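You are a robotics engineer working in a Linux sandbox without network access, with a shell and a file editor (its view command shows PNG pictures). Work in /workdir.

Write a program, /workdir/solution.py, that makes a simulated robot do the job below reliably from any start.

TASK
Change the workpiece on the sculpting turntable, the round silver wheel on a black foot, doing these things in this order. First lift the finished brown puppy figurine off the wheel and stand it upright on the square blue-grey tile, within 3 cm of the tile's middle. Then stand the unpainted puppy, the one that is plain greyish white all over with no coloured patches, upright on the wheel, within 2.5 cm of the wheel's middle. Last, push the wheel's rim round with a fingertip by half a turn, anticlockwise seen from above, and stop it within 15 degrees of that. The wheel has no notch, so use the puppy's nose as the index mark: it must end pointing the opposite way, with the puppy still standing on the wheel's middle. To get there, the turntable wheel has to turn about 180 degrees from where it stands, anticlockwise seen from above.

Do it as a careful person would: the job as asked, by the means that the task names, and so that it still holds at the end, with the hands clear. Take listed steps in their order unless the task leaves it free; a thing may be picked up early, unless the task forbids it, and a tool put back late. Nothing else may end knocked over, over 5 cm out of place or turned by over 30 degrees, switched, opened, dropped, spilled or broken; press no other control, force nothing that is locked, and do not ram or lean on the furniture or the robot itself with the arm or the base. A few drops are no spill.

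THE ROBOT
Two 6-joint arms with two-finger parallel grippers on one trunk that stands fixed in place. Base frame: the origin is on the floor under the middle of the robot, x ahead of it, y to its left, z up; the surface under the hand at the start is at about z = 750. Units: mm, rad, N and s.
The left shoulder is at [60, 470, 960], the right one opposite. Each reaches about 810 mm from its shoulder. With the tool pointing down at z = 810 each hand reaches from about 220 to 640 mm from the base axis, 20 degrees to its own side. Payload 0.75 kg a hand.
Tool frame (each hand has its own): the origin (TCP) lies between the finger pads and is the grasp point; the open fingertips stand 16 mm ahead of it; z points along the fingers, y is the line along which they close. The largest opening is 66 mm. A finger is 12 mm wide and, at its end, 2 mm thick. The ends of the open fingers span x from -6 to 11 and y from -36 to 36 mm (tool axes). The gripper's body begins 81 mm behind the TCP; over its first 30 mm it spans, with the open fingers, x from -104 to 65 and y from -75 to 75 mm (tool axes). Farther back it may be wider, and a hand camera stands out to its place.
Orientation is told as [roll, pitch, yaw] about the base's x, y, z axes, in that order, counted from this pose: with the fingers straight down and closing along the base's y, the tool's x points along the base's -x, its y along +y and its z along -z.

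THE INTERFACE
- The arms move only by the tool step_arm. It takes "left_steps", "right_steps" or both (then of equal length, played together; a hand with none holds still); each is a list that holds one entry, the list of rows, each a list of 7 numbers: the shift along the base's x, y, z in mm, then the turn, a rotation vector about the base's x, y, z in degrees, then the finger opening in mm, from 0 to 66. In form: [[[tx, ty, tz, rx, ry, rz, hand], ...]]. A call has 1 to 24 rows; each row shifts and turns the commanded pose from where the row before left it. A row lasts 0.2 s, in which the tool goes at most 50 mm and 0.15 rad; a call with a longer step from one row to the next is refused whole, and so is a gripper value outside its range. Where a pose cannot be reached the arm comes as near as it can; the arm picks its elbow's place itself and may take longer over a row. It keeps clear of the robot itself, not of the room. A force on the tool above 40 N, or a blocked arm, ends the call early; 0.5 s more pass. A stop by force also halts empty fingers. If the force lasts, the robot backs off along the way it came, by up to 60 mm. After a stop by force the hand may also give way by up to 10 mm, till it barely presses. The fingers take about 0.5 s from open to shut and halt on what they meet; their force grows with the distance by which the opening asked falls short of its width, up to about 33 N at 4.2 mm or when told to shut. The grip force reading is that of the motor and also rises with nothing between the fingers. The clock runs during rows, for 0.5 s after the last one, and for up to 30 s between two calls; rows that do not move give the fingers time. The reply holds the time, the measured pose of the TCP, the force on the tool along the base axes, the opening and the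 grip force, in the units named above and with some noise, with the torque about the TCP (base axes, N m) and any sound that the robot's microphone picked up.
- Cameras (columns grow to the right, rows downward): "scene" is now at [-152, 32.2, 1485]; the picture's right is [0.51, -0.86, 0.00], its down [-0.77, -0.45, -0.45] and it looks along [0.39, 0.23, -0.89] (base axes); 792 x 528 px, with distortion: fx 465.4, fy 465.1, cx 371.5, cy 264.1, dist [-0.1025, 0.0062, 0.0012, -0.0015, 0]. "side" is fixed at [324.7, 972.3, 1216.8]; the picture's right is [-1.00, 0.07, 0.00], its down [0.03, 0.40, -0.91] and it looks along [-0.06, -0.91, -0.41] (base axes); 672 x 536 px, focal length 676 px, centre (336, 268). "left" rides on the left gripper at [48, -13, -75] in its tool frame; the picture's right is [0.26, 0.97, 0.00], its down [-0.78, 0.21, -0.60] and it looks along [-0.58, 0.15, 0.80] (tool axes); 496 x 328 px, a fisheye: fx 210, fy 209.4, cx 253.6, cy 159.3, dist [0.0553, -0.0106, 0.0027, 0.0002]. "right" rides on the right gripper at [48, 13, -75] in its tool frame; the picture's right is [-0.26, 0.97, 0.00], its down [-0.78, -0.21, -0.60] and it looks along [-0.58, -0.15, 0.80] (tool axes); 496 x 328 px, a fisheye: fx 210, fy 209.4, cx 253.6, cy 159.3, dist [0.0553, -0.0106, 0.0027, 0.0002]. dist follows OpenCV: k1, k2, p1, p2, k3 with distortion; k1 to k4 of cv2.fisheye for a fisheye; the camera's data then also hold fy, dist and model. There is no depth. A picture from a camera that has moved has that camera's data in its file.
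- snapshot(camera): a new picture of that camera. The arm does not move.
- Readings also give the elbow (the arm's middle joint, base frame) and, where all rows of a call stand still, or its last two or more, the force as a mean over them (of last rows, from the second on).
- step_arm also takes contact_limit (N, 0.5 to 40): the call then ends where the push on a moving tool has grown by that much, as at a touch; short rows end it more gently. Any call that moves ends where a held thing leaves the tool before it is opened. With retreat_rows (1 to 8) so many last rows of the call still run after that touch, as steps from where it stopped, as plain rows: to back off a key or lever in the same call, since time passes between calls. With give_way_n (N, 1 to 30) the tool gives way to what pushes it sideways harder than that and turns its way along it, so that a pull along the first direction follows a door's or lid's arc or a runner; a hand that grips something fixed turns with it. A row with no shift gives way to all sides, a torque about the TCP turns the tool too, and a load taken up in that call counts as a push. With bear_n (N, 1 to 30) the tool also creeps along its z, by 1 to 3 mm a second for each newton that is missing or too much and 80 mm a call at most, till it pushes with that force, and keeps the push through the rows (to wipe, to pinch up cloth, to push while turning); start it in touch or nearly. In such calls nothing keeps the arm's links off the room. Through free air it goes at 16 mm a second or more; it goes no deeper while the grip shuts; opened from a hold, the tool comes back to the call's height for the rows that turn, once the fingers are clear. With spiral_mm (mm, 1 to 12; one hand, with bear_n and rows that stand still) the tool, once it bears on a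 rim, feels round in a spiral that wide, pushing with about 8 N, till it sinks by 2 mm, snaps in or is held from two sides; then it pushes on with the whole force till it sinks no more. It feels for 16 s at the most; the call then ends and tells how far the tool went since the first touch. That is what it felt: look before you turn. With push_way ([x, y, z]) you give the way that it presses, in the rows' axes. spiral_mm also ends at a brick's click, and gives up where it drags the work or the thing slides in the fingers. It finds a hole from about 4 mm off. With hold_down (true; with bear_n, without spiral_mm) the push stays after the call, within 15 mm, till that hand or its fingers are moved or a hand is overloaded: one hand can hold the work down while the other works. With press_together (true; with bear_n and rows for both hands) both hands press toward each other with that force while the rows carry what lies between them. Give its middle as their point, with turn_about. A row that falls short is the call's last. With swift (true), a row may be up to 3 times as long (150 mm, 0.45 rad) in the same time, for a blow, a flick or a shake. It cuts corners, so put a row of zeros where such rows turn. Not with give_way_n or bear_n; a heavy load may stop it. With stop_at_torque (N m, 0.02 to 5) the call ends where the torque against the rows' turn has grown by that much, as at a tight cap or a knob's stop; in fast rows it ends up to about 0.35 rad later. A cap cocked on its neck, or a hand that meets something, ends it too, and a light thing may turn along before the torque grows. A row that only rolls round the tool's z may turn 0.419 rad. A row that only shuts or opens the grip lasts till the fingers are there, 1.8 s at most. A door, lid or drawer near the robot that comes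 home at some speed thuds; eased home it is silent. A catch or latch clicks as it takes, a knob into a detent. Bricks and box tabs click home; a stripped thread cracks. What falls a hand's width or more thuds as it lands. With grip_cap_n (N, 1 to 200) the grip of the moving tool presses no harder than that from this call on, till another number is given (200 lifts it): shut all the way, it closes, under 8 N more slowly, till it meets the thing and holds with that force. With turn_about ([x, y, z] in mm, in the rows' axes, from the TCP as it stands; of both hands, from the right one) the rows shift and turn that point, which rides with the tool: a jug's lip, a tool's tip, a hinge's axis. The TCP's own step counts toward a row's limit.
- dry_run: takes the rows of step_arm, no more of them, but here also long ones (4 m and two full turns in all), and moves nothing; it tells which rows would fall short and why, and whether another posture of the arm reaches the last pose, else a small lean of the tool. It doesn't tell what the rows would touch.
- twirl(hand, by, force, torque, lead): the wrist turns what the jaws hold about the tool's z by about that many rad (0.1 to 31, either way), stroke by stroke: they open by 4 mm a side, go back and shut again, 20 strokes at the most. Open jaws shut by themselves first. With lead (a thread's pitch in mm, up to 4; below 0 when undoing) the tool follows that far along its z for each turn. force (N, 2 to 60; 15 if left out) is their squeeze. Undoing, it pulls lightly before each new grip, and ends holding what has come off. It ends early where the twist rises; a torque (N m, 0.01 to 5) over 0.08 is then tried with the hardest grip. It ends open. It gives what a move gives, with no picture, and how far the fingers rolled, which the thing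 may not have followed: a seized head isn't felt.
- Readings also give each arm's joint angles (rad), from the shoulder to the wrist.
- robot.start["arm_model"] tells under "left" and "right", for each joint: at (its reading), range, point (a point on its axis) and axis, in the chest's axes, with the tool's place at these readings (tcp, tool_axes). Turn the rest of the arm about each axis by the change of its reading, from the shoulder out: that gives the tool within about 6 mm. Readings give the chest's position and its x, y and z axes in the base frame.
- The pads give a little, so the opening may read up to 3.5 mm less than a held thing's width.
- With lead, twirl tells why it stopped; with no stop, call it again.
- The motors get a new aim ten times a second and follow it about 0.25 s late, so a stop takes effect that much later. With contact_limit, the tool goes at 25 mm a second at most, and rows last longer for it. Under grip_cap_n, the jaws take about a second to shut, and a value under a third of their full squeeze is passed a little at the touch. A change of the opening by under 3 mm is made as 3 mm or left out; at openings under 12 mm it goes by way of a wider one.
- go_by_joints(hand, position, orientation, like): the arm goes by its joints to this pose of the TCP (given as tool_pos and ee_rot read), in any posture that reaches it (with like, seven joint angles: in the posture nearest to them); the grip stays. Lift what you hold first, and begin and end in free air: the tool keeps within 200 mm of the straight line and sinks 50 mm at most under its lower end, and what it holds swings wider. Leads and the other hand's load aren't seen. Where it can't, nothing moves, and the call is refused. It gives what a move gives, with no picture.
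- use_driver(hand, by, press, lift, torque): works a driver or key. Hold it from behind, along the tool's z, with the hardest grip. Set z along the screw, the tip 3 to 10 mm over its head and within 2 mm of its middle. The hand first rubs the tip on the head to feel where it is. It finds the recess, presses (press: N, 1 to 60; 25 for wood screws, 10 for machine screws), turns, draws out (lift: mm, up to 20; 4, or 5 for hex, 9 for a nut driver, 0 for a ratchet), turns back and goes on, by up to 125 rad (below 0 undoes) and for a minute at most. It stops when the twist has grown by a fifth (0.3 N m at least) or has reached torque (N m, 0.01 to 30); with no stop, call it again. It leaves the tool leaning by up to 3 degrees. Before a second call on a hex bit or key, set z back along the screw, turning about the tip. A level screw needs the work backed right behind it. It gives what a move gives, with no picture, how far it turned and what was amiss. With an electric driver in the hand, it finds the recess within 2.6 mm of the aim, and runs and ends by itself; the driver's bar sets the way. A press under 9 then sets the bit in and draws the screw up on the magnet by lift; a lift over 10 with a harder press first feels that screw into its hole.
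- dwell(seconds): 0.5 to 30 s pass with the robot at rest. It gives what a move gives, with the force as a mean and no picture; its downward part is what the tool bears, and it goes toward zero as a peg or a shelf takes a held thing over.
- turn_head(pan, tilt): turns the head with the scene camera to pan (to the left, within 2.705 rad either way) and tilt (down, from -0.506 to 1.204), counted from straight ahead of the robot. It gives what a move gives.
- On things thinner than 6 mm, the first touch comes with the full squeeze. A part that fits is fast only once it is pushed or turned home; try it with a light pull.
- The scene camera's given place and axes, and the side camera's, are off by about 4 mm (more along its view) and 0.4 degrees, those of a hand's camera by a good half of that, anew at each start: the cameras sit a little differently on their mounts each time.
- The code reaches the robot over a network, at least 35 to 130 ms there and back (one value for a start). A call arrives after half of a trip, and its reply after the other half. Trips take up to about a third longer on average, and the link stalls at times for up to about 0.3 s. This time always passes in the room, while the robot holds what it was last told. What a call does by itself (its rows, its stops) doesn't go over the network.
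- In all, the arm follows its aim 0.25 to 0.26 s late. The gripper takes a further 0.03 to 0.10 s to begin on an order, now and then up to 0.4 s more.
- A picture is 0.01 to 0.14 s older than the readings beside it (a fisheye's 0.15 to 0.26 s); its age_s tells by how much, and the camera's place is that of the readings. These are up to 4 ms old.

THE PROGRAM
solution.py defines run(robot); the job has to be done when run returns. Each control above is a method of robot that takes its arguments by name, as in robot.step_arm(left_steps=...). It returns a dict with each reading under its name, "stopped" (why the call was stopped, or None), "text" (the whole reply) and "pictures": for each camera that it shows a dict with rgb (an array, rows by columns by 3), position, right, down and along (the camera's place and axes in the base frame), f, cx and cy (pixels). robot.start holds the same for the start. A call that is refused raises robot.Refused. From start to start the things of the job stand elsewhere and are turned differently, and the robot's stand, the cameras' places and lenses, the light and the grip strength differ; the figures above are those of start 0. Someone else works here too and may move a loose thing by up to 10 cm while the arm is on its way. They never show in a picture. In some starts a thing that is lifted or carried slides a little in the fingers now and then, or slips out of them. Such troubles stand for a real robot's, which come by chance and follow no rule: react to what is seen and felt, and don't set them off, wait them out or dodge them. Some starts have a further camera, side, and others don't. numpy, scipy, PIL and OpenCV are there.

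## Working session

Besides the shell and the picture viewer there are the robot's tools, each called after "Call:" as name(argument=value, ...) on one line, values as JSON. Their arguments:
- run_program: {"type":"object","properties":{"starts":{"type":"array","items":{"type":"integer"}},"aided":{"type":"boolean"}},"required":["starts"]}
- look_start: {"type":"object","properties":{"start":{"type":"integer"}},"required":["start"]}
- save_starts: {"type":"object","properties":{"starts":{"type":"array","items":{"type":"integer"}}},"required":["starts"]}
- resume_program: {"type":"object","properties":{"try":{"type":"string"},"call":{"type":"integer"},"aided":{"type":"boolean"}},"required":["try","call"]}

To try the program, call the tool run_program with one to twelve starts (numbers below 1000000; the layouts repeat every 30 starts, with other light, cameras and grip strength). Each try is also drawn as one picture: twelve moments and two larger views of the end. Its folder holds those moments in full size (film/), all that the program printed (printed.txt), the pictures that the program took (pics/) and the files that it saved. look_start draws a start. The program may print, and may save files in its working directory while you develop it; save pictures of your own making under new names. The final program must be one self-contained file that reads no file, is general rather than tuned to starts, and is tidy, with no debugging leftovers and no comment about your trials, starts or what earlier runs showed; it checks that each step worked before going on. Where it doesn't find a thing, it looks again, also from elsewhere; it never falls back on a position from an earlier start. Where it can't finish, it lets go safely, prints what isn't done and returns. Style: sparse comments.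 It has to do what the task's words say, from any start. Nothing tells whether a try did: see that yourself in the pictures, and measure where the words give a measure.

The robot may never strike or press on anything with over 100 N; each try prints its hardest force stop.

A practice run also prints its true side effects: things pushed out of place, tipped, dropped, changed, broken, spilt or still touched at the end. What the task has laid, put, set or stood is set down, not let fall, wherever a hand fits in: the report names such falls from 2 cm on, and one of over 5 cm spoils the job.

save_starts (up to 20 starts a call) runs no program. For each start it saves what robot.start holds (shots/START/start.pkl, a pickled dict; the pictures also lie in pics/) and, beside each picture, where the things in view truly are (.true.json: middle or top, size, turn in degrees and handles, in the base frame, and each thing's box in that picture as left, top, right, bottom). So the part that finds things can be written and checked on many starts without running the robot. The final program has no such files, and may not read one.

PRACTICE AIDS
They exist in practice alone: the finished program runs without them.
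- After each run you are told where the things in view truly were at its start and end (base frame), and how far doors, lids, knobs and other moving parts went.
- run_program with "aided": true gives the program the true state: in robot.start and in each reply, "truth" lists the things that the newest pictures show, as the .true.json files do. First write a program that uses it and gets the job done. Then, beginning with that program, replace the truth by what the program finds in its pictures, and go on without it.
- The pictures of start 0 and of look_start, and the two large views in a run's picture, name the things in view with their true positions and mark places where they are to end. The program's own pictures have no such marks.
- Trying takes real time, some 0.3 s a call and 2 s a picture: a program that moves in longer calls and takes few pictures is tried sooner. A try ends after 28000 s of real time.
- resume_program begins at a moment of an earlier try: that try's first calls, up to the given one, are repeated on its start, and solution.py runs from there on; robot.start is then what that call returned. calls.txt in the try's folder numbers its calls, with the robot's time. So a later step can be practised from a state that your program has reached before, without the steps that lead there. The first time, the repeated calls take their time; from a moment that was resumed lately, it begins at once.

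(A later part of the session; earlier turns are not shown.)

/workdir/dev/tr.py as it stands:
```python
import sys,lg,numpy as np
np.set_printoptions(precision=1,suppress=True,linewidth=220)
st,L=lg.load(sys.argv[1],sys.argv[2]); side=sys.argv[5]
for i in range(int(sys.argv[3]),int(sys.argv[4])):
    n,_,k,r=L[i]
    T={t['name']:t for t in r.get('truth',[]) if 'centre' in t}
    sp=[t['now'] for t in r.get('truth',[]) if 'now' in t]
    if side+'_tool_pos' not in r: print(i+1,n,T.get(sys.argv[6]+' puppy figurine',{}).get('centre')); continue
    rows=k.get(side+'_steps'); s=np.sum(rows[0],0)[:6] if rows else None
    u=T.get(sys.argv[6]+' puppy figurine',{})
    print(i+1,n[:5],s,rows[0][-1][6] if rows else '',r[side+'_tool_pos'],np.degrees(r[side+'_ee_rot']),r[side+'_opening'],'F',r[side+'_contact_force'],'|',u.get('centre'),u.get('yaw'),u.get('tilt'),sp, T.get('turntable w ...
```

```bash
cd /workdir/dev; python tr.py 23 72 30 39 left brown | cut -c1-230; python tr.py 23 72 104 120 right unpainted | cut -c1-230; echo;  python tr.py 17 42 117 130 right unpainted | cut -c1-230
```

```text
31 snapshot [368.0, 0.0, 817.0]
32 step_ [ -0.7  -5.2 -32.2   0.1   0.2   0. ] 54.0 [369.0, -5.2, 825.3] [  2.4  -8.3 -91.5] 53.9 F [0.6, 0.0, 4.7] | [368.0, 0.0, 817.0] 90.0 0 [0.0] [370.0, 0.0, 786.0]
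33 step_ [-1.3 -0.2 -3.2  0.4  0.5 -0.1] 54.0 [366.8, -5.3, 820.2] [  1.7  -8.1 -91.3] 53.9 F [-5.5, 8.5, 3.0] | [368.0, 0.0, 817.0] 90.0 0 [0.0] [370.0, 0.0, 786.0]
34 snapshot [368.0, 0.0, 817.0]
35 step_ [0. 0. 0. 0. 0. 0.] 0.0 [366.5, -4.4, 819.7] [  1.6  -7.7 -91.2] 24.5 F [-11.8, 19.0, 2.2] | [367.0, 0.0, 817.0] 86.0 3 [-1.7] [370.0, 0.0, 786.0]
36 step_ [ 5.1 -7.6 43.6 -3.6 -2.4 -0. ] 0.0 [368.5, -8.2, 835.9] [  2.4  -9.  -91.3] 24.5 F [4.8, -6.6, -7.5] | [369.0, -4.0, 834.0] 86.0 3 [-3.8] [370.0, 0.0, 786.0]
37 step_ [ 0.   0.  27.7  0.   0.   0. ] 0.0 [369.2, -10.2, 863.1] [  2.5  -9.3 -91.4] 24.5 F [-0.4, 0.3, -7.9] | [369.0, -5.0, 861.0] 86.0 3 [-3.8] [370.0, 0.0, 786.0]
38 snapshot [369.0, -5.0, 861.0]
39 step_ [-59.7 314.8 -21.7   4.3  -3.6  93. ] 0.0 [310.5, 300.2, 866.0] [  5.7 -11.    0.9] 24.5 F [8.3, -10.2, -4.1] | [304.0, 302.0, 860.0] 180.0 1 [-3.8] [370.0, 0.0, 786.0]
105 snapshot [371.0, 3.0, 840.0]
106 step_ [  1.3   0.  -11.1   0.8  -1.   -0.5] 0.0 [376.6, 8.3, 836.7] [-0.2 -8.3 49. ] 24.8 F [4.6, 7.3, 5.0] | [375.0, 6.0, 831.0] -133.0 4 [-3.8] [370.0, 0.0, 786.0]
107 step_ [-2.4 -3.  -2.2 -0.6  0.4 -0.1] 0.0 [375.1, 6.3, 834.2] [-0.3 -7.8 49. ] 24.8 F [4.9, 6.5, 3.0] | [373.0, 4.0, 829.0] -133.0 3 [-3.8] [370.0, 0.0, 786.0]
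108 step_ [-0.2 -0.4 -2.  -0.2  0.1 -0. ] 0.0 [374.1, 4.6, 831.3] [-0.3 -7.4 49. ] 24.8 F [5.1, 8.2, 3.3] | [372.0, 2.0, 826.0] -133.0 3 [-3.8] [370.0, 0.0, 786.0]
109 step_ [-0.3 -0.4 -2.  -0.2  0.1 -0. ] 0.0 [373.9, 4.0, 830.4] [-0.4 -7.3 49. ] 24.8 F [0.6, -0.5, 3.4] | [372.0, 1.0, 825.0] -133.0 3 [-3.8] [370.0, 0.0, 786.0]
110 step_ [-0.3 -0.4 -2.  -0.2  0.1 -0. ] 0.0 [372.3, 1.4, 825.0] [-0.5 -6.3 49. ] 24.8 F [-13.4, -20.1, -0.2] | [370.0, -1.0, 819.0] -133.0 2 [-3.8] [370.0, 0.0, 786.0]
111 step_ [-0.3 -0.4 -2.  -0.2  0.1 -0. ] 0.0 [372.4, 1.6, 824.8] [-0.5 -6.3 49. ] 24.8 F [-6.5, -11.4, 2.1] | [370.0, -1.0, 819.0] -133.0 2 [-3.8] [370.0, 0.0, 786.0]
112 step_ [-0.3 -0.4 -2.  -0.2  0.1  0. ] 0.0 [372.9, 2.5, 824.6] [-0.5 -6.6 49. ] 24.8 F [0.4, 2.3, 5.0] | [371.0, 0.0, 819.0] -133.0 2 [-3.8] [370.0, 0.0, 786.0]
113 step_ [-0.3 -0.4 -2.  -0.2  0.1 -0. ] 0.0 [372.5, 2.1, 822.6] [-0.5 -6.6 49. ] 24.8 F [1.3, 1.5, 5.9] | [370.0, -1.0, 817.0] -133.0 2 [-3.8] [370.0, 0.0, 786.0]
114 step_ [-0.3 -0.4 -2.  -0.2  0.1  0. ] 0.0 [372.2, 1.2, 822.6] [-0.5 -6.3 49. ] 24.8 F [-13.5, -19.6, 3.6] | [370.0, -1.0, 817.0] -133.0 2 [-6.1] [370.0, 0.0, 786.0]
115 step_ [ 2.2  3.4 17.   1.4 -0.9 -0. ] 0.0 [372.5, 1.4, 822.5] [-0.6 -6.5 49.1] 24.8 F [14.7, 22.1, 0.1] | [370.0, -1.0, 817.0] -133.0 2 [-9.6] [370.0, 0.0, 786.0]
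116 step_ [0. 0. 0. 0. 0. 0.] 0.0 [371.8, 0.3, 822.8] [-0.6 -6.1 49.1] 25.2 F [-4.6, -8.3, -4.1] | [370.0, -2.0, 817.0] -133.0 3 [-11.4] [370.0, 0.0, 786.0]
117 step_ [0. 0. 0. 0. 0. 0.] 30.2 [372.2, 0.5, 823.0] [-0.7 -6.2 49.1] 30.4 F [5.2, 7.5, -2.0] | [369.0, -1.0, 817.0] -133.0 0 [-11.4] [370.0, 0.0, 786.0]
118 step_ [0. 0. 0. 0. 0. 0.] 66.0 [371.7, 0.9, 823.2] [-0.5 -6.2 49. ] 66.1 F [0.8, 1.2, -2.7] | [369.0, -1.0, 817.0] -133.0 0 [-11.4] [370.0, 0.0, 786.0]
119 step_ [ 4.   6.2 40.5  3.4 -2.2 -0. ] 66.0 [375.9, 7.0, 853.5] [-0.2 -9.2 49. ] 66.1 F [5.6, 9.6, -3.9] | [369.0, -1.0, 817.0] -133.0 0 [-11.4] [370.0, 0.0, 786.0]
120 step_ [ 0.   0.  48.3  0.   0.   0. ] 66.0 [376.7, 8.7, 899.0] [-0.2 -9.2 48.9] 66.1 F [-2.7, -3.0, -9.1] | [369.0, -1.0, 817.0] -133.0 0 [-11.4] [370.0, 0.0, 786.0]

118 step_ [-0.3 -0.4 -2.  -0.2  0.1  0. ] 0.0 [374.6, 4.4, 830.4] [ -0.7 -14.6  65.1] 24.5 F [2.4, 5.3, 6.1] | [373.0, 0.0, 826.0] -119.0 2 [-5.3] [370.0, 0.0, 786.0]
119 step_ [-0.3 -0.4 -2.  -0.2  0.1  0. ] 0.0 [373.4, 2.5, 825.2] [ -0.5 -13.8  65. ] 24.5 F [-3.8, -5.2, 2.7] | [372.0, -2.0, 820.0] -119.0 1 [-5.3] [370.0, 0.0, 786.0]
120 step_ [-0.3 -0.4 -2.  -0.2  0.1 -0. ] 0.0 [373.5, 2.5, 824.9] [ -0.5 -13.8  65. ] 24.5 F [-1.8, -0.4, 5.5] | [372.0, -2.0, 820.0] -119.0 1 [-5.3] [370.0, 0.0, 786.0]
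121 step_ [-0.3 -0.4 -2.  -0.2  0.1 -0. ] 0.0 [373.1, 1.8, 821.7] [ -0.5 -13.5  65. ] 24.5 F [-10.0, -15.2, 3.0] | [372.0, -2.0, 817.0] -119.0 1 [-5.8] [370.0, 0.0, 786.0]
122 step_ [-0.3 -0.4 -2.  -0.2  0.1  0. ] 0.0 [373.0, 1.7, 821.7] [ -0.5 -13.5  65. ] 24.5 F [-4.2, -7.6, 4.4] | [372.0, -3.0, 817.0] -119.0 1 [-6.0] [370.0, 0.0, 786.0]
123 step_ [-0.3 -0.4 -2.  -0.2  0.1  0. ] 0.0 [373.5, 2.3, 821.7] [ -0.5 -13.7  65. ] 24.5 F [0.2, -0.1, 7.9] | [372.0, -2.0, 817.0] -119.0 1 [-4.3] [370.0, 0.0, 786.0]
124 step_ [-0.3 -0.4 -2.  -0.2  0.1  0. ] 0.0 [373.4, 2.4, 821.6] [ -0.5 -13.7  65. ] 24.5 F [-7.5, -10.2, 6.1] | [372.0, -2.0, 817.0] -119.0 1 [-4.2] [370.0, 0.0, 786.0]
125 step_ [ 2.1  3.1 15.7  1.3 -0.9  0. ] 0.0 [373.3, 1.3, 821.6] [ -0.6 -13.3  65.1] 24.5 F [-10.0, -13.1, -2.5] | [372.0, -3.0, 817.0] -119.0 1 [-8.1] [370.0, 0.0, 786.0]
126 step_ [0. 0. 0. 0. 0. 0.] 0.0 [373.4, 1.6, 821.9] [ -0.6 -13.3  65.1] 24.8 F [-7.0, -10.5, -2.5] | [372.0, -3.0, 817.0] -119.0 1 [-8.1] [370.0, 0.0, 786.0]
127 step_ [0. 0. 0. 0. 0. 0.] 29.8 [373.4, 1.6, 822.6] [ -0.6 -13.3  65.1] 30.1 F [-5.8, -7.6, -1.5] | [372.0, -3.0, 817.0] -119.0 0 [-8.1] [370.0, 0.0, 786.0]
128 step_ [0. 0. 0. 0. 0. 0.] 66.0 [373.5, 1.9, 822.9] [ -0.7 -13.4  65.1] 66.1 F [-4.6, -9.5, -1.9] | [372.0, -3.0, 817.0] -119.0 0 [-8.1] [370.0, 0.0, 786.0]
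129 step_ [ 3.8  5.6 34.2  2.8 -1.9 -0. ] 66.0 [375.2, 5.6, 841.2] [ -0.7 -15.2  65. ] 66.1 F [0.8, 2.7, -7.4] | [372.0, -3.0, 817.0] -119.0 0 [-8.1] [370.0, 0.0, 786.0]
130 step_ [ 0.   0.  60.2  0.   0.   0. ] 66.0 [377.1, 8.0, 900.1] [ -0.6 -15.   65.2] 66.1 F [-2.9, -3.4, -8.3] | [372.0, -3.0, 817.0] -119.0 0 [-8.1] [370.0, 0.0, 786.0]
```

```bash
cd /workdir/dev; wc -l see.py act.py dbg.py; ls ../runs | tail -15
```

```text
  517 see.py
  643 act.py
   72 dbg.py
 1232 total
022_start64
022_start66
022_start67
023_start68
023_start70
023_start71
023_start72
023_start73
023_start74
023_start75
023_start76
023_start77
023_start79
023_start90
023_start91
```

```bash
cd /workdir/dev; sed -n 1,420p act.py
```

```text
class Unfinished(Exception):
    """The job cannot go on."""


class Setback(Exception):
    """A step went wrong and is to be tried again."""


def leaning(yaw, lean):
    """Tool axes with the fingers leaning from straight down toward that bearing, closing across it."""
    return turn("yz", [-lean, yaw]) @ DOWN


def standing(point, heading):
    return Pose(point + UP * PUPPY_FOOT, turn("z", heading))


def setting(pose, held):
    """The hand's pose for putting a puppy down. Rather than lean very steeply, it leaves the puppy a bit aslant."""
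    hand = pose @ held.inverse()
    excess = np.clip(hand.lean - np.clip(hand.lean, *LEANS), -ASLANT, ASLANT)
    spin = turn("y", excess)
    return hand @ Pose(PAD - spin @ PAD, spin)


class Arm:
    """One arm, steered by where its hand truly is as far as the calibration tells."""

    def __init__(self, robot, side):
        self.robot, self.side = robot, side
        model = robot.start["arm_model"][side]
        chest = pose_of(robot.start["chest position"], robot.start["chest axes"])
        self.rest, points, axes = (np.array(model[key])[JOINTS] for key in ("at", "point", "axis"))
        self.points, self.axes = chest.at(points), unit(axes) @ chest.axes.T
        self.tool = chest @ pose_of(model["tcp"], model["tool_axes"])
        self.shoulder, self.mirror = self.points[1], np.sign(self.axes[0, 2])
        self.offsets, self.calibrated, self.grip = np.zeros(6), False, OPEN
        self.read(robot.start)
        self.aim = self.reading
        data = robot.start["pictures"][side]
        self.mount = fit_mount(data, self.reading.inverse() @ camera_pose(data), self.opening)

    def read(self, reply):
        self.joints = np.array(reply[f"{self.side}_joint angles"])[JOINTS]
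        axes = Rotation.from_euler("xyz", reply[f"{self.side}_ee_rot"]).as_matrix() @ DOWN
        self.reading = Pose(np.array(reply[f"{self.side}_tool_pos"], float), axes)
        self.opening, self.borne = reply[f"{self.side}_opening"], reply[f"{self.side}_contact_force"][2]

    def forward(self, joints):
        pose = self.tool
        for point, axis, angle in reversed(list(zip(self.points, self.axes, np.degrees(joints - self.rest)))):
            spin = rotation(axis * angle)
            pose = Pose(point - spin @ point, spin) @ pose
        return pose

    def inverse(self, pose):
        upper, fore = np.linalg.norm(self.points[[2, 4]] - self.points[[1, 2]], axis=1)

        def triangle(tool):
            w = tool.backed(WRIST).origin - self.shoulder
            d = min(np.linalg.norm(w), upper + fore - 1)
            rise = np.arcsin(unit(w)[2]) + np.arccos((upper ** 2 + d ** 2 - fore ** 2) / (2 * upper * d))
            elbow = np.arccos((upper ** 2 + fore ** 2 - d ** 2) / (2 * upper * fore))
            return np.array([self.mirror * np.arctan2(w[1], w[0]), -rise, -elbow])

        arm = self.rest[:3] + triangle(pose) - triangle(self.tool)
        wrist = Rotation.from_matrix(self.forward(np.r_[arm, 0, 0, 0]).axes.T @ pose.axes).as_euler("ZYZ")
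        return np.r_[arm, wrist * [self.mirror, 1, self.mirror]]

    def within_reach(self, pose):
        """The pose drawn in toward the shoulder as far as needed."""
        w = pose.backed(WRIST).origin - self.shoulder
        excess = np.hypot(w[0], w[1]) - np.sqrt(REACH ** 2 - w[2] ** 2)
        return pose.shifted(-max(excess, 0) * direction(bearing(w)))

    def outward(self, point):
        return bearing(point - self.shoulder)

    def strain(self, pose):
        """How awkward the pose is for this arm; infinite where it cannot take it."""
        stretch = np.linalg.norm(pose.backed(WRIST).origin - self.shoulder)
        if not 180 < stretch < REACH + 6:
            return np.inf
        roll, bend, spin = np.abs(np.degrees(self.inverse(pose)[3:]))
        if roll > 120 or spin > 160 or not 18 < bend < 118:
            return np.inf
        return (max(stretch - 545, 0) / 12) ** 2 + (roll / 45) ** 2 + (spin / 60) ** 2 + (max(40 - bend, 0) / 8) ** 2

    def motion(self, joints, change):
        """How the hand moves when the joints turn on by these angles."""
        return self.forward(joints + change) @ self.forward(joints).inverse()

    @property
    def pose(self):
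        return self.motion(self.joints, self.offsets) @ self.reading

    @property
    def slack(self):
        return SHOULDER_PLAY * apart(self.reading.origin, self.shoulder)

    @property
    def holding(self):
        return self.grip == 0 and self.opening > EMPTY

    def picture(self):
        """The hand camera's picture. The fingers are masked by their shape: what they hold looks as dark."""
        hand = self.pose
        picture = Picture(self.robot.snapshot(camera=self.side)["pictures"][self.side], hand @ self.mount)
        picture = picture.masked(hand.at(BETWEEN_FINGERS), clear=1)
        for finger in finger_outlines(self.opening):
            picture = picture.masked(hand.at(finger))
        return picture

    def fit_offsets(self, sightings, wheel):
        """The joints' offsets with which all sightings show one level wheel, its middle, and the worst miss."""
        def misses(x):
            tops = [self.motion(joints, x[:6]) @ top for joints, top in sightings]
            each = [np.r_[top.origin - [*x[6:], WHEEL_Z], 1.5 * np.degrees(top.axes[:2, 2])] for top in tops]
            return np.r_[np.ravel(each), 0.6 * x[:6] / LIKELY_OFFSETS, 1.5 * np.tanh((x[6:] - wheel[:2]) / 15)]

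        fit = least_squares(misses, np.r_[self.offsets, wheel[:2]])
        return fit.x[:6], np.r_[fit.x[6:], WHEEL_Z], np.abs(fit.fun[:-8]).max()

    def play(self, aims, speed=25.0, **options):
        """Moves the aim through these poses at so many mm a row, then lets the arm come to rest."""
        rows = []
        for aim in aims:
            step = self.aim.to(aim)
            count = int(max(np.linalg.norm(step[:3]) / speed, np.linalg.norm(step[3:]) / 8)) + 1
            rows += [[*map(float, step / count), self.grip]] * count
            self.aim = aim
        rows += [[0.0] * 6 + [self.grip]] * 2
        for first in range(0, len(rows), 24):
            try:
                reply = self.robot.step_arm(**{f"{self.side}_steps": [rows[first:first + 24]]}, **options)
            except self.robot.Refused as refusal:
                self.aim = self.reading
                raise Setback(refusal)
            self.read(reply)
            if reply["stopped"] or "out of reach" in reply["text"]:
                self.aim = self.reading
                raise Setback(reply["stopped"] or "a pose was out of reach")

    def set_grip(self, opening, force=GRIP_N):
        self.grip = float(opening)
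        self.play([self.aim], grip_cap_n=force)

    def reach(self, target, tolerance=1.5, speed=20.0):
        """Goes straight to the target and takes up what the soft joints fall short."""
        for _ in range(5):
            miss = self.pose.to(target)
            if 0 < miss[2] < 3:
                miss[2] = 0
            if np.linalg.norm(miss[:3]) < tolerance and np.linalg.norm(miss[3:]) < tolerance:
                return
            self.play([self.aim.moved(miss)], speed)

    def raised(self, pose, height):
        """The pose lifted by the shoulder joint alone; its friction then cannot make the hand drag sideways."""
        return self.motion(self.joints, np.array([0, -height / apart(pose.origin, self.shoulder), 0, 0, 0, 0])) @ pose

    def lift(self, height):
        self.play([self.raised(self.aim, height)], 12)

    def rise(self, height):
        for _ in range(3):
            missing = height - self.pose.origin[2]
            if missing > 8:
                self.play([self.aim.shifted(UP * (missing + 10))], 40)

    def aloft(self, pose, height):
        """The pose, no lower than the height and with the hand's body above all that is on the table."""
        height = max(height, CLUTTER_Z - (HAND_BODY @ pose.axes[2]).min())
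        return self.within_reach(pose.shifted(UP * max(height - pose.origin[2], 0)))

    def hovers(self, pose):
        return np.linalg.norm(self.pose.to(self.within_reach(pose.backed(HOVER)))) < 25

    def travel(self, target, height=CLEAR_Z, tolerance=4.0):
        """Goes up to the height, across with the wrist turning the way that its joints allow, and down."""
        target = self.within_reach(target)
        step = self.pose.to(target)
        if np.linalg.norm(step[:2]) > 25 or np.linalg.norm(step[3:]) > 20:
            self.rise(self.aloft(self.pose, height).origin[2])
            start, end = self.pose, self.aloft(target, height)
            first, last = self.inverse(start), self.inverse(end)
            count = int(max(np.linalg.norm(end.origin - start.origin) / 24, np.abs(last - first).max() / 0.1)) + 2
            aims = []
            for share in np.arange(1, count + 1) / count:
                axes = self.forward(first + share * (last - first)).axes
                pose = self.aloft(Pose(start.origin + share * (end.origin - start.origin) + 8 * UP, axes), height)
                aims.append(self.forward(self.inverse(pose) - self.offsets))
            self.play(aims, 40)
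        self.reach(target, tolerance)

    def sink(self, expected):
        """Sinks in small steps until the hand stays behind its aim, resting on something; False if it never does."""
        behind = -1.5 * self.slack
        while (height := self.pose.origin[2]) > expected - 14:
            shoulder = self.joints[1]
            self.lift(-2)
            sunk = height - self.pose.origin[2]
            behind = 0 if sunk > 1 and self.joints[1] > shoulder + 0.0015 else behind + 2 - sunk
            if behind > (5 if height < expected + 4 else 11) or (height < expected and self.borne > 16):
                return True
        return False

    def touch_down(self, target):
        self.reach(self.raised(target, 12), 2.5, speed=10)
        if not self.sink(target.origin[2]):
            raise Setback("the hand met no surface")

    def let_go(self, opening):
        """Eases the press and the grip first, so that the fingers do not flick what they hold."""
        self.lift(0.6 * self.slack)
        self.set_grip(0, force=3)
        self.set_grip(min(self.opening + 5, opening))
        self.set_grip(opening)
        self.lift(self.slack + 12)

    def park(self):
        """Moves out of the way, after putting down what the hand may still hold."""
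        if self.holding:
            self.sink(TABLE_Z + 30)
            self.let_go(OPEN)
        self.rise(CLEAR_Z)
        self.grip = OPEN
        self.travel(Pose(self.shoulder + [270, -0.1 * self.shoulder[1], 25], DOWN), tolerance=25)


class Job:
    def __init__(self, robot):
        self.robot = robot
        self.arms = [Arm(robot, side) for side in ("left", "right")]
        self.wheel = self.tile = None
        self.overviews = []  # the head camera's first and latest picture of the table
        self.puppies = {BROWN: None, WHITE: None}
        self.confirmed = set()  # the puppies that a close look has shown
        self.refuted = {BROWN: [], WHITE: [], WHEEL: []}  # places where one has not shown the thing
        self.turned = 0.0  # how far the wheel has gone round
        self.first_nose = None  # where the nose pointed before that
        self.mark = None  # at the last look: the turn, the nose, the wheel's middle as the puppy sees it

    def goal(self, puppy):
        """A fallen puppy is first stood on the wheel, whose height lets the hand lean far."""
        return self.tile if puppy == BROWN and self.puppies[BROWN].upright else self.wheel

    def level(self, point, margin=5):
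        if apart(point, self.wheel) < WHEEL_R:
            return self.wheel[2]
        return TILE_Z if apart(point, self.tile) < TILE_HALF + margin else TABLE_Z

    def heading_error(self, puppy, heading):
        """Once it has stood on the wheel, the unpainted puppy must keep in step with it."""
        if puppy == BROWN or self.first_nose is None:
            return 0.0
        return abs(wrap(heading - self.first_nose - self.turned))

    def at_goal(self, puppy):
        pose = self.puppies[puppy]
        if pose is None or not pose.upright or self.heading_error(puppy, pose.heading) > 10:
            return False
        return apart(pose.origin, self.goal(puppy)) < (18 if puppy == BROWN else 14)

    # Looking

    def head_picture(self, pan, tilt):
        self.robot.turn_head(pan=pan, tilt=tilt)
        return Picture(self.robot.snapshot(camera="scene")["pictures"]["scene"])

    def changes(self, points):
        """At a grid of points: by how much the head camera's view differs from its first, and the detail in both."""
        first, now = (blur(picture.log, 0.6) - blur(picture.log, 3) for picture in self.overviews)
        layers = blur(np.dstack([now - first, first, now]) ** 2, 5)
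        values, seen = self.overviews[1].sample(layers - np.median(layers, (0, 1)) * np.float32([2, 1, 1]), points)
        return np.moveaxis(values * seen[..., None], -1, 0)

    def unchanged(self, point):
        change, _, now = self.changes(point.reshape(1, 1, 3)).ravel()
        return change < 0.3 * now

    def new_places(self):
        """Where the head camera sees something that was not there at first, the plainest first."""
        grid = level_grid(WORK_MIDDLE, TABLE_Z + 20, PUPPY_HALF, 4.0)
        grid[np.linalg.norm(grid - self.wheel, axis=-1) < WHEEL_R, 2] = WHEEL_Z + 20
        change, first, _ = self.changes(grid)
        news = change - 0.7 * first.clip(0)
        peaks = (news > 0) & (news == cv2.dilate(news, disc(10)))
        return grid[peaks][np.argsort(-news[peaks])[:6]]

    def nearest_arm(self, place):
        return min(self.arms, key=lambda arm: apart(arm.shoulder, place))

    def look_at(self, place, yaw=0):
        """A picture by the nearer hand, from a height at which it touches nothing."""
        arm = self.nearest_arm(place)
        self.make_room(arm)
        arm.grip = OPEN
        hand = Pose(np.r_[place[:2], TABLE_Z + 15], leaning(arm.outward(place) + yaw, 8))
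        arm.travel(hand.backed(CLUTTER_Z - TABLE_Z), tolerance=12)
        return arm.picture()

    def survey(self):
        """Finds the wheel, the tile and both puppies afresh: with the head camera, and else with the hands."""
        for arm in self.arms:
            arm.park()
        picture = self.head_picture(0, 0.92)
        self.overviews = [(self.overviews or [picture])[0], picture]
        by_head = chain([picture], (self.head_picture(pan, 1.0) for pan in (0.3, -0.3)))
        wheel = tile = None
        for picture in chain(by_head, map(self.look_at, SWEEP)):
            wheel = find_wheel(picture, self.refuted[WHEEL]) if wheel is None else wheel
            tile = find_tile(picture) if tile is None else tile
            if wheel is not None and tile is not None:
                self.wheel, self.tile = wheel, tile
                break
        else:
            raise Unfinished(f"the {'wheel' if wheel is None else 'tile'} is nowhere to be seen")
        missing = {BROWN: [], WHITE: []}
        for picture in chain(self.overviews[1:], by_head):
            for puppy in list(missing):
                if self.find_standing(picture, puppy, hints=missing[puppy]):
                    del missing[puppy]
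            if not missing:
                break
        for puppy, hints in missing.items():
            places = [(place, 50) for place in (*hints[:2], *self.new_places(), *self.refuted[puppy][-1:])]
            if not any(self.examine(puppy, *place) for place in places + [(place, 85) for place in SWEEP]):
                self.puppies[puppy] = None
                raise Unfinished(f"the {puppy} is nowhere to be seen")
        self.read_mark()

    def candidates(self, picture, puppy, near, reach, attitudes):
        """Matches and poses of a puppy within reach of a point. It cannot have come to where nothing has changed."""
        last = self.puppies[puppy] if puppy in self.confirmed else None
        areas = [(np.r_[near[:2], TABLE_Z], reach)]
        if np.all(np.abs(near[:2] - self.wheel[:2]) < np.add(reach, WHEEL_R)):
            wide = np.min(reach) > WHEEL_R
            areas.insert(0, (self.wheel, WHEEL_R) if wide else (np.r_[near[:2], self.wheel[2]], reach))
        for middle, half in areas:
            _, pose = match_puppy(picture, puppy, middle, half, attitudes)
            if pose and abs(self.level(pose.origin) - middle[2]) < 10:
                if not (last and apart(pose.origin, last.origin) > 30 and self.unchanged(pose.origin)):
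                    yield self.refit(picture, puppy, pose)

    def find_standing(self, picture, puppy, hints):
        """Takes a sure match for the puppy. A weak one, or one among the tools, is only noted as a hint."""
        last = self.puppies[puppy]
        for area in ([(last.origin, 45)] if last else []) + [(WORK_MIDDLE, PUPPY_HALF)]:
            for match, pose in self.candidates(picture, puppy, *area, STANDING):
                if match > LIKELY[puppy] and all(apart(pose.origin, place) > 15 for place in self.refuted[puppy]):
                    if match > SURE[puppy] and pose.origin[0] < self.wheel[0] + 2 * BARE_DEPTH:
                        self.puppies[puppy] = pose
                        return True
                    hints.append(pose.origin)
        return False

    def examine(self, puppy, place, reach):
        """Looks for a standing or fallen puppy near a place; one pose has to fit the views from three sides."""
        if any(pose and apart(pose.origin, place) < 25 for name, pose in self.puppies.items() if name != puppy):
            return False
        self.take_up(self.nearest_arm(place))
        pictures, poses = [], []
        for yaw in (0, -45, 45):
            pictures.append(self.look_at(place, yaw))
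            for attitudes in (STANDING, LYING):
                fits = self.candidates(pictures[-1], puppy, place, reach, attitudes)
                poses += [pose for match, pose in fits if match > FAINT[puppy]]
            if not poses:
                return False
        tracks = [[self.track(picture, puppy, pose, 12) for picture in pictures] for pose in poses]
        match, pose = best((np.mean([match for match, _ in fits]), best(fits)[1]) for fits in tracks)
        if match > LIKELY[puppy]:
            self.puppies[puppy] = pose
        return match > LIKELY[puppy]

    def refit(self, picture, puppy, pose):
        return fit_puppy(picture, puppy, pose, self.level(pose.origin))

    def track(self, picture, puppy, pose, reach):
        """The match and the pose of a puppy that is turned about as expected, within reach of its expected place."""
        near = np.r_[pose.origin[:2], self.level(pose.origin)]
        fits = self.refit(picture, puppy, pose), match_puppy(picture, puppy, near, reach, [pose.axes])
        return best(fit for fit in fits if fit[1] and np.linalg.norm(pose.to(fit[1])[3:]) < 20)

    def watch(self, picture, puppy):
        """Updates a puppy's pose from a close picture."""
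        match, pose = self.track(picture, puppy, self.puppies[puppy], 25)
        if match < (LIKELY[puppy] + FAINT[puppy]) / 2:
            self.refuted[puppy].append(self.puppies[puppy].origin)
            raise Setback(f"the {puppy} is not where it was")
        self.puppies[puppy], self.refuted[puppy] = pose, []
        self.confirmed.add(puppy)

    def read_mark(self):
        """Takes the wheel's turn from the nose, unless the puppy has shifted on the wheel since the last look."""
        pose = self.puppies[WHITE]
        if not pose.upright or apart(pose.origin, self.wheel) > WHEEL_R:
            self.mark = None
            return
        middle = pose.inverse().at(self.wheel)
        if self.mark and apart(middle, self.mark[2]) < 7:
            self.turned = self.mark[0] + wrap(pose.heading - self.mark[1])
        if self.first_nose is None and self.at_goal(BROWN):
            self.first_nose = pose.heading
        self.mark = self.turned, pose.heading, middle

    def sight_goal(self, picture, puppy):
        """Updates the goal from a close picture; False if that does not show it."""
        if puppy == BROWN:
            tile = find_tile(picture, self.tile)
            self.tile = self.tile if tile is None else tile
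            return tile is not None
        top = fit_wheel(picture, self.wheel)
        self.wheel = top.origin if top else self.wheel
        return bool(top)

    def over_wheel(self, arm, yaw=0, lean=20, distance=70):
        return Pose(self.wheel + 35 * UP, leaning(arm.outward(self.wheel) + yaw, lean)).backed(distance)
```

```bash
cd /workdir/dev; sed -n 420,643p act.py
```

```text
    def make_room(self, arm):
        for other in self.arms:
            if other is not arm:
                other.park()

    def take_up(self, arm):
        """Gives the arm the room and, once, calibrates it on the wheel, which it sees from several sides."""
        self.make_room(arm)
        if arm.calibrated:
            return
        sightings, told = [], self.wheel
        for view in WHEEL_VIEWS:
            arm.travel(self.over_wheel(arm, *view), tolerance=12)
            top = fit_wheel(arm.picture(), self.wheel)
            if top:
                sighting = arm.joints, arm.reading @ arm.pose.inverse() @ top
                offsets, wheel, miss = arm.fit_offsets([*sightings, sighting], told)
                if miss < 5:
                    sightings.append(sighting)
                    arm.offsets, self.wheel = offsets, wheel
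        self.refuted[WHEEL] = [] if sightings else [*self.refuted[WHEEL][-1:], told]
        arm.calibrated = len(sightings) >= 4
        if not arm.calibrated:
            arm.offsets = np.zeros(6)
            raise Setback("the views of the wheel do not agree")

    # Planning

    def crowding(self, hand, puppy, opening):
        """How near the hand comes to the table, the stand and the things about; infinite at a touch."""
        posts = [(self.wheel, WHEEL_R, self.wheel[2])]
        posts += [(pose.origin, 26, pose.origin[2] + 30) for name, pose in self.puppies.items() if name != puppy]
        cost = 0
        for points, least, wanted in ((finger_outlines(opening).reshape(-1, 3), 0, 12), (HAND_BODY, 3, 30)):
            x, y, z = hand.at(points).T
            gaps = [z - TABLE_Z, np.maximum(x - STAND_X, z - STAND_Z)]
            gaps += [np.maximum(np.hypot(x - at[0], y - at[1]) - radius, z - top) for at, radius, top in posts]
            gap = np.min(gaps)
            cost += np.inf if gap < least else 30 * (max(wanted - gap, 0) / (wanted - least)) ** 2
        x, _, z = hand.at(HAND_BODY).T
        among_tools = np.minimum(x - self.wheel[0] - BARE_DEPTH, CLUTTER_Z - 35 - z).max()
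        return cost + 2 * max(among_tools, 0)

    def pose_cost(self, arm, hand, puppy, opening):
        cost = self.crowding(hand, puppy, opening)
        if cost < np.inf:
            cost += arm.strain(hand) + ((hand.lean - 20) / 15) ** 2
        return cost

    def grasps(self, pose):
        """Ways to take a standing puppy's head or a fallen one's waist: the hand's pose, the opening and a cost."""
        if pose.upright:
            spot, yaws, leans = pose.at(HEAD), pose.heading + np.arange(0, 360, 90), range(-45, 46, 5)
        else:
            spot, yaws, leans = pose.at(WAIST), bearing(pose.axes[:, 2]) + np.array([0, 180]), range(-20, 21, 10)
        for yaw, lean in product(yaws, leans):
            axes = leaning(yaw, lean)
            by_ears = pose.upright and abs(axes[:, 1] @ pose.axes[:, 1]) > 0.7
            hand, opening = Pose(spot - axes @ PAD, axes), OPEN if by_ears else AJAR
            low = self.level(spot, margin=45) + 4 - hand.at(finger_outlines(opening))[..., 2].min()
            yield hand.backed(max(low, 0) / np.cos(np.radians(lean))), opening, 25 * by_ears

    def placing(self, arm, puppy, held):
        """The cost and the pose of the best way to stand the puppy, held like this, on its goal."""
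        ways = []
        for heading in (self.first_nose or 0) + self.turned + np.arange(0, 360, 15):
            pose, cost = standing(self.goal(puppy), heading), 5 * self.heading_error(puppy, heading)
            if not self.puppies[puppy].upright:
                # Well off the middle, its rocking neither spins the wheel nor brings the hand near the rim.
                pose, cost = pose.shifted(-35 * direction(bearing(setting(pose, held).axes[:, 2]))), 0
            ways.append((cost + self.pose_cost(arm, setting(pose, held), puppy, OPEN), pose))
        return min(ways, key=lambda way: way[0])

    def plan(self, puppy):
        """The arm, the hand's pose and its opening with which the puppy is best taken to its goal."""
        pose, least, way = self.puppies[puppy], np.inf, None
        for arm, (hand, opening, cost) in product(self.arms, self.grasps(pose)):
            cost += self.pose_cost(arm, hand, puppy, opening) - 3 * arm.hovers(hand)
            if cost < least:
                cost += self.placing(arm, puppy, hand.inverse() @ pose)[0]
            if cost < least:
                least, way = cost, (arm, hand, opening)
        if way is None:
            raise Unfinished(f"no hand can take the {puppy} from where it is")
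        return way

    # Doing

    def pick(self, puppy):
        """Grips the puppy; gives the arm and the puppy's pose in its hand."""
        for looks in range(5):
            arm, hand, opening = self.plan(puppy)
            if looks and arm.hovers(hand):
                break
            self.take_up(arm)
            arm.grip = opening
            arm.travel(hand.backed(HOVER))
            self.watch(arm.picture(), puppy)
        else:
            raise Setback(f"the {puppy} keeps changing its place")
        grasp = self.puppies[puppy].inverse() @ hand
        for distance in (35, 0):
            arm.reach((self.puppies[puppy] @ grasp).backed(distance))
            match, pose = self.track(arm.picture(), puppy, self.puppies[puppy], 8)
            if match < FAINT[puppy] or np.linalg.norm(self.puppies[puppy].to(pose)) > 15:
                arm.reach(arm.pose.backed(HOVER - distance), 8)
                raise Setback(f"the {puppy} has been moved")
            self.puppies[puppy] = pose
        arm.reach(pose @ grasp)
        held = arm.pose.inverse() @ pose
        arm.set_grip(0)
        return arm, held

    def hold(self, arm, puppy, picture, held):
        """The puppy's pose in the hand now, for it may have slid. One held by the waist is too hidden to tell."""
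        if not arm.holding:
            raise Setback(f"the {puppy} is not in the hand")
        match, pose = fit_puppy(picture, puppy, arm.pose @ held, rounds=12)
        return arm.pose.inverse() @ pose if match > FAINT[puppy] and self.puppies[puppy].upright else held

    def carry(self, arm, puppy, held):
        """Brings the puppy over its goal; gives its pose in the hand and the pose in which it is to stand."""
        arm.lift(arm.slack + 15)
        arm.rise(CARRY_Z)
        held = self.hold(arm, puppy, arm.picture(), held)
        extra = 0
        for _ in range(6):
            goal = self.goal(puppy)
            cost, pose = self.placing(arm, puppy, held)
            if cost == np.inf:
                raise Setback(f"the {puppy} cannot be stood on its goal like this")
            if not self.puppies[puppy].upright:
                return held, pose
            hand = setting(pose, held)
            arm.travel(hand.shifted(UP * (CARRY_Z - hand.origin[2] + extra)), CARRY_Z)
            picture = arm.picture()
            held = self.hold(arm, puppy, picture, held)
            if not self.sight_goal(picture.masked((arm.pose @ held).at(FIGURINE.skin)), puppy):
                extra += 45
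            elif apart(goal, self.goal(puppy)) < 20:
                return held, pose.shifted(self.goal(puppy) - goal)
            else:
                extra = 0
        raise Setback(f"the goal of the {puppy} is not where it was")

    def set_down(self, arm, puppy, held, pose):
        arm.travel(setting(pose, held).shifted(22 * UP), CARRY_Z, 3)
        held = self.hold(arm, puppy, arm.picture(), held)
        arm.touch_down(setting(pose, held))
        self.puppies[puppy] = pose
        arm.let_go(OPEN)

    def transfer(self, puppy):
        """Takes the puppy to its goal; if that fails with the puppy in the hand, puts it back."""
        self.mark = None
        arm, held = self.pick(puppy)
        try:
            self.set_down(arm, puppy, *self.carry(arm, puppy, held))
        finally:
            if arm.holding:
                self.set_down(arm, puppy, held, self.puppies[puppy])

    def stroke(self, arm, angle):
        """Pushes the rim round with the shut fingers' tip, ending on the side that faces the shoulder."""
        outward = arm.outward(self.wheel)
        axes = leaning(outward, 20)
        tips = self.wheel - RIM_PATH_R * direction(outward + np.linspace(-angle, 0, int(abs(angle) / 5) + 2))
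        path = [Pose(tip - axes @ FINGERTIP, axes) for tip in tips]
        arm.reach(path[0].shifted(UP * (CLEAR_Z - 15 - path[0].origin[2])), 6)
        arm.set_grip(0)
        arm.reach(path[0].shifted(25 * UP), 6)
        arm.touch_down(path[0])
        start = arm.aim
        arm.play([start.moved(path[0].to(pose)) for pose in path[1:]])
        self.turned += angle
        self.puppies[WHITE] = Pose(self.wheel, turn("z", angle)) @ self.puppies[WHITE].shifted(-self.wheel)
        arm.lift(arm.slack + 20)
        arm.rise(CLEAR_Z - 15)

    def turn_wheel(self):
        arm = self.nearest_arm(self.wheel)
        self.take_up(arm)
        for _ in range(8):
            arm.grip = OPEN
            arm.travel(self.over_wheel(arm))
            picture = arm.picture()
            if not self.sight_goal(picture, WHITE):
                raise Setback("the wheel is not where it was")
            self.watch(picture, WHITE)
            self.read_mark()
            left = HALF_TURN - self.turned
            if abs(left) < 5 or not self.at_goal(WHITE):
                return
            self.stroke(arm, left / np.ceil(abs(left) / LONGEST_STROKE))
        raise Unfinished("the wheel does not follow the finger")

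    def to_do(self):
        """The steps that are not done, in their order."""
        steps = [("stand the brown puppy on the tile", self.at_goal(BROWN), lambda: self.transfer(BROWN)),
                 ("stand the unpainted puppy on the wheel", self.at_goal(WHITE), lambda: self.transfer(WHITE)),
                 ("push the wheel round by half a turn", abs(HALF_TURN - self.turned) < 9, self.turn_wheel)]
        return [(name, step) for name, done, step in steps if not done]

    def run(self):
        try:
            for _ in range(16):
                try:
                    self.survey()
                    if not self.to_do():
                        return print("Done.")
                    self.to_do()[0][1]()
                except Setback as setback:
                    print(f"Looking again: {setback}")
            raise Unfinished("too many setbacks")
        except Unfinished as reason:
            for arm in self.arms:
                with suppress(Setback):
                    arm.park()
            print(f"Stopped, as {reason}. Not done: {'; '.join(name for name, _ in self.to_do())}.")


def run(robot):
    Job(robot).run()
```

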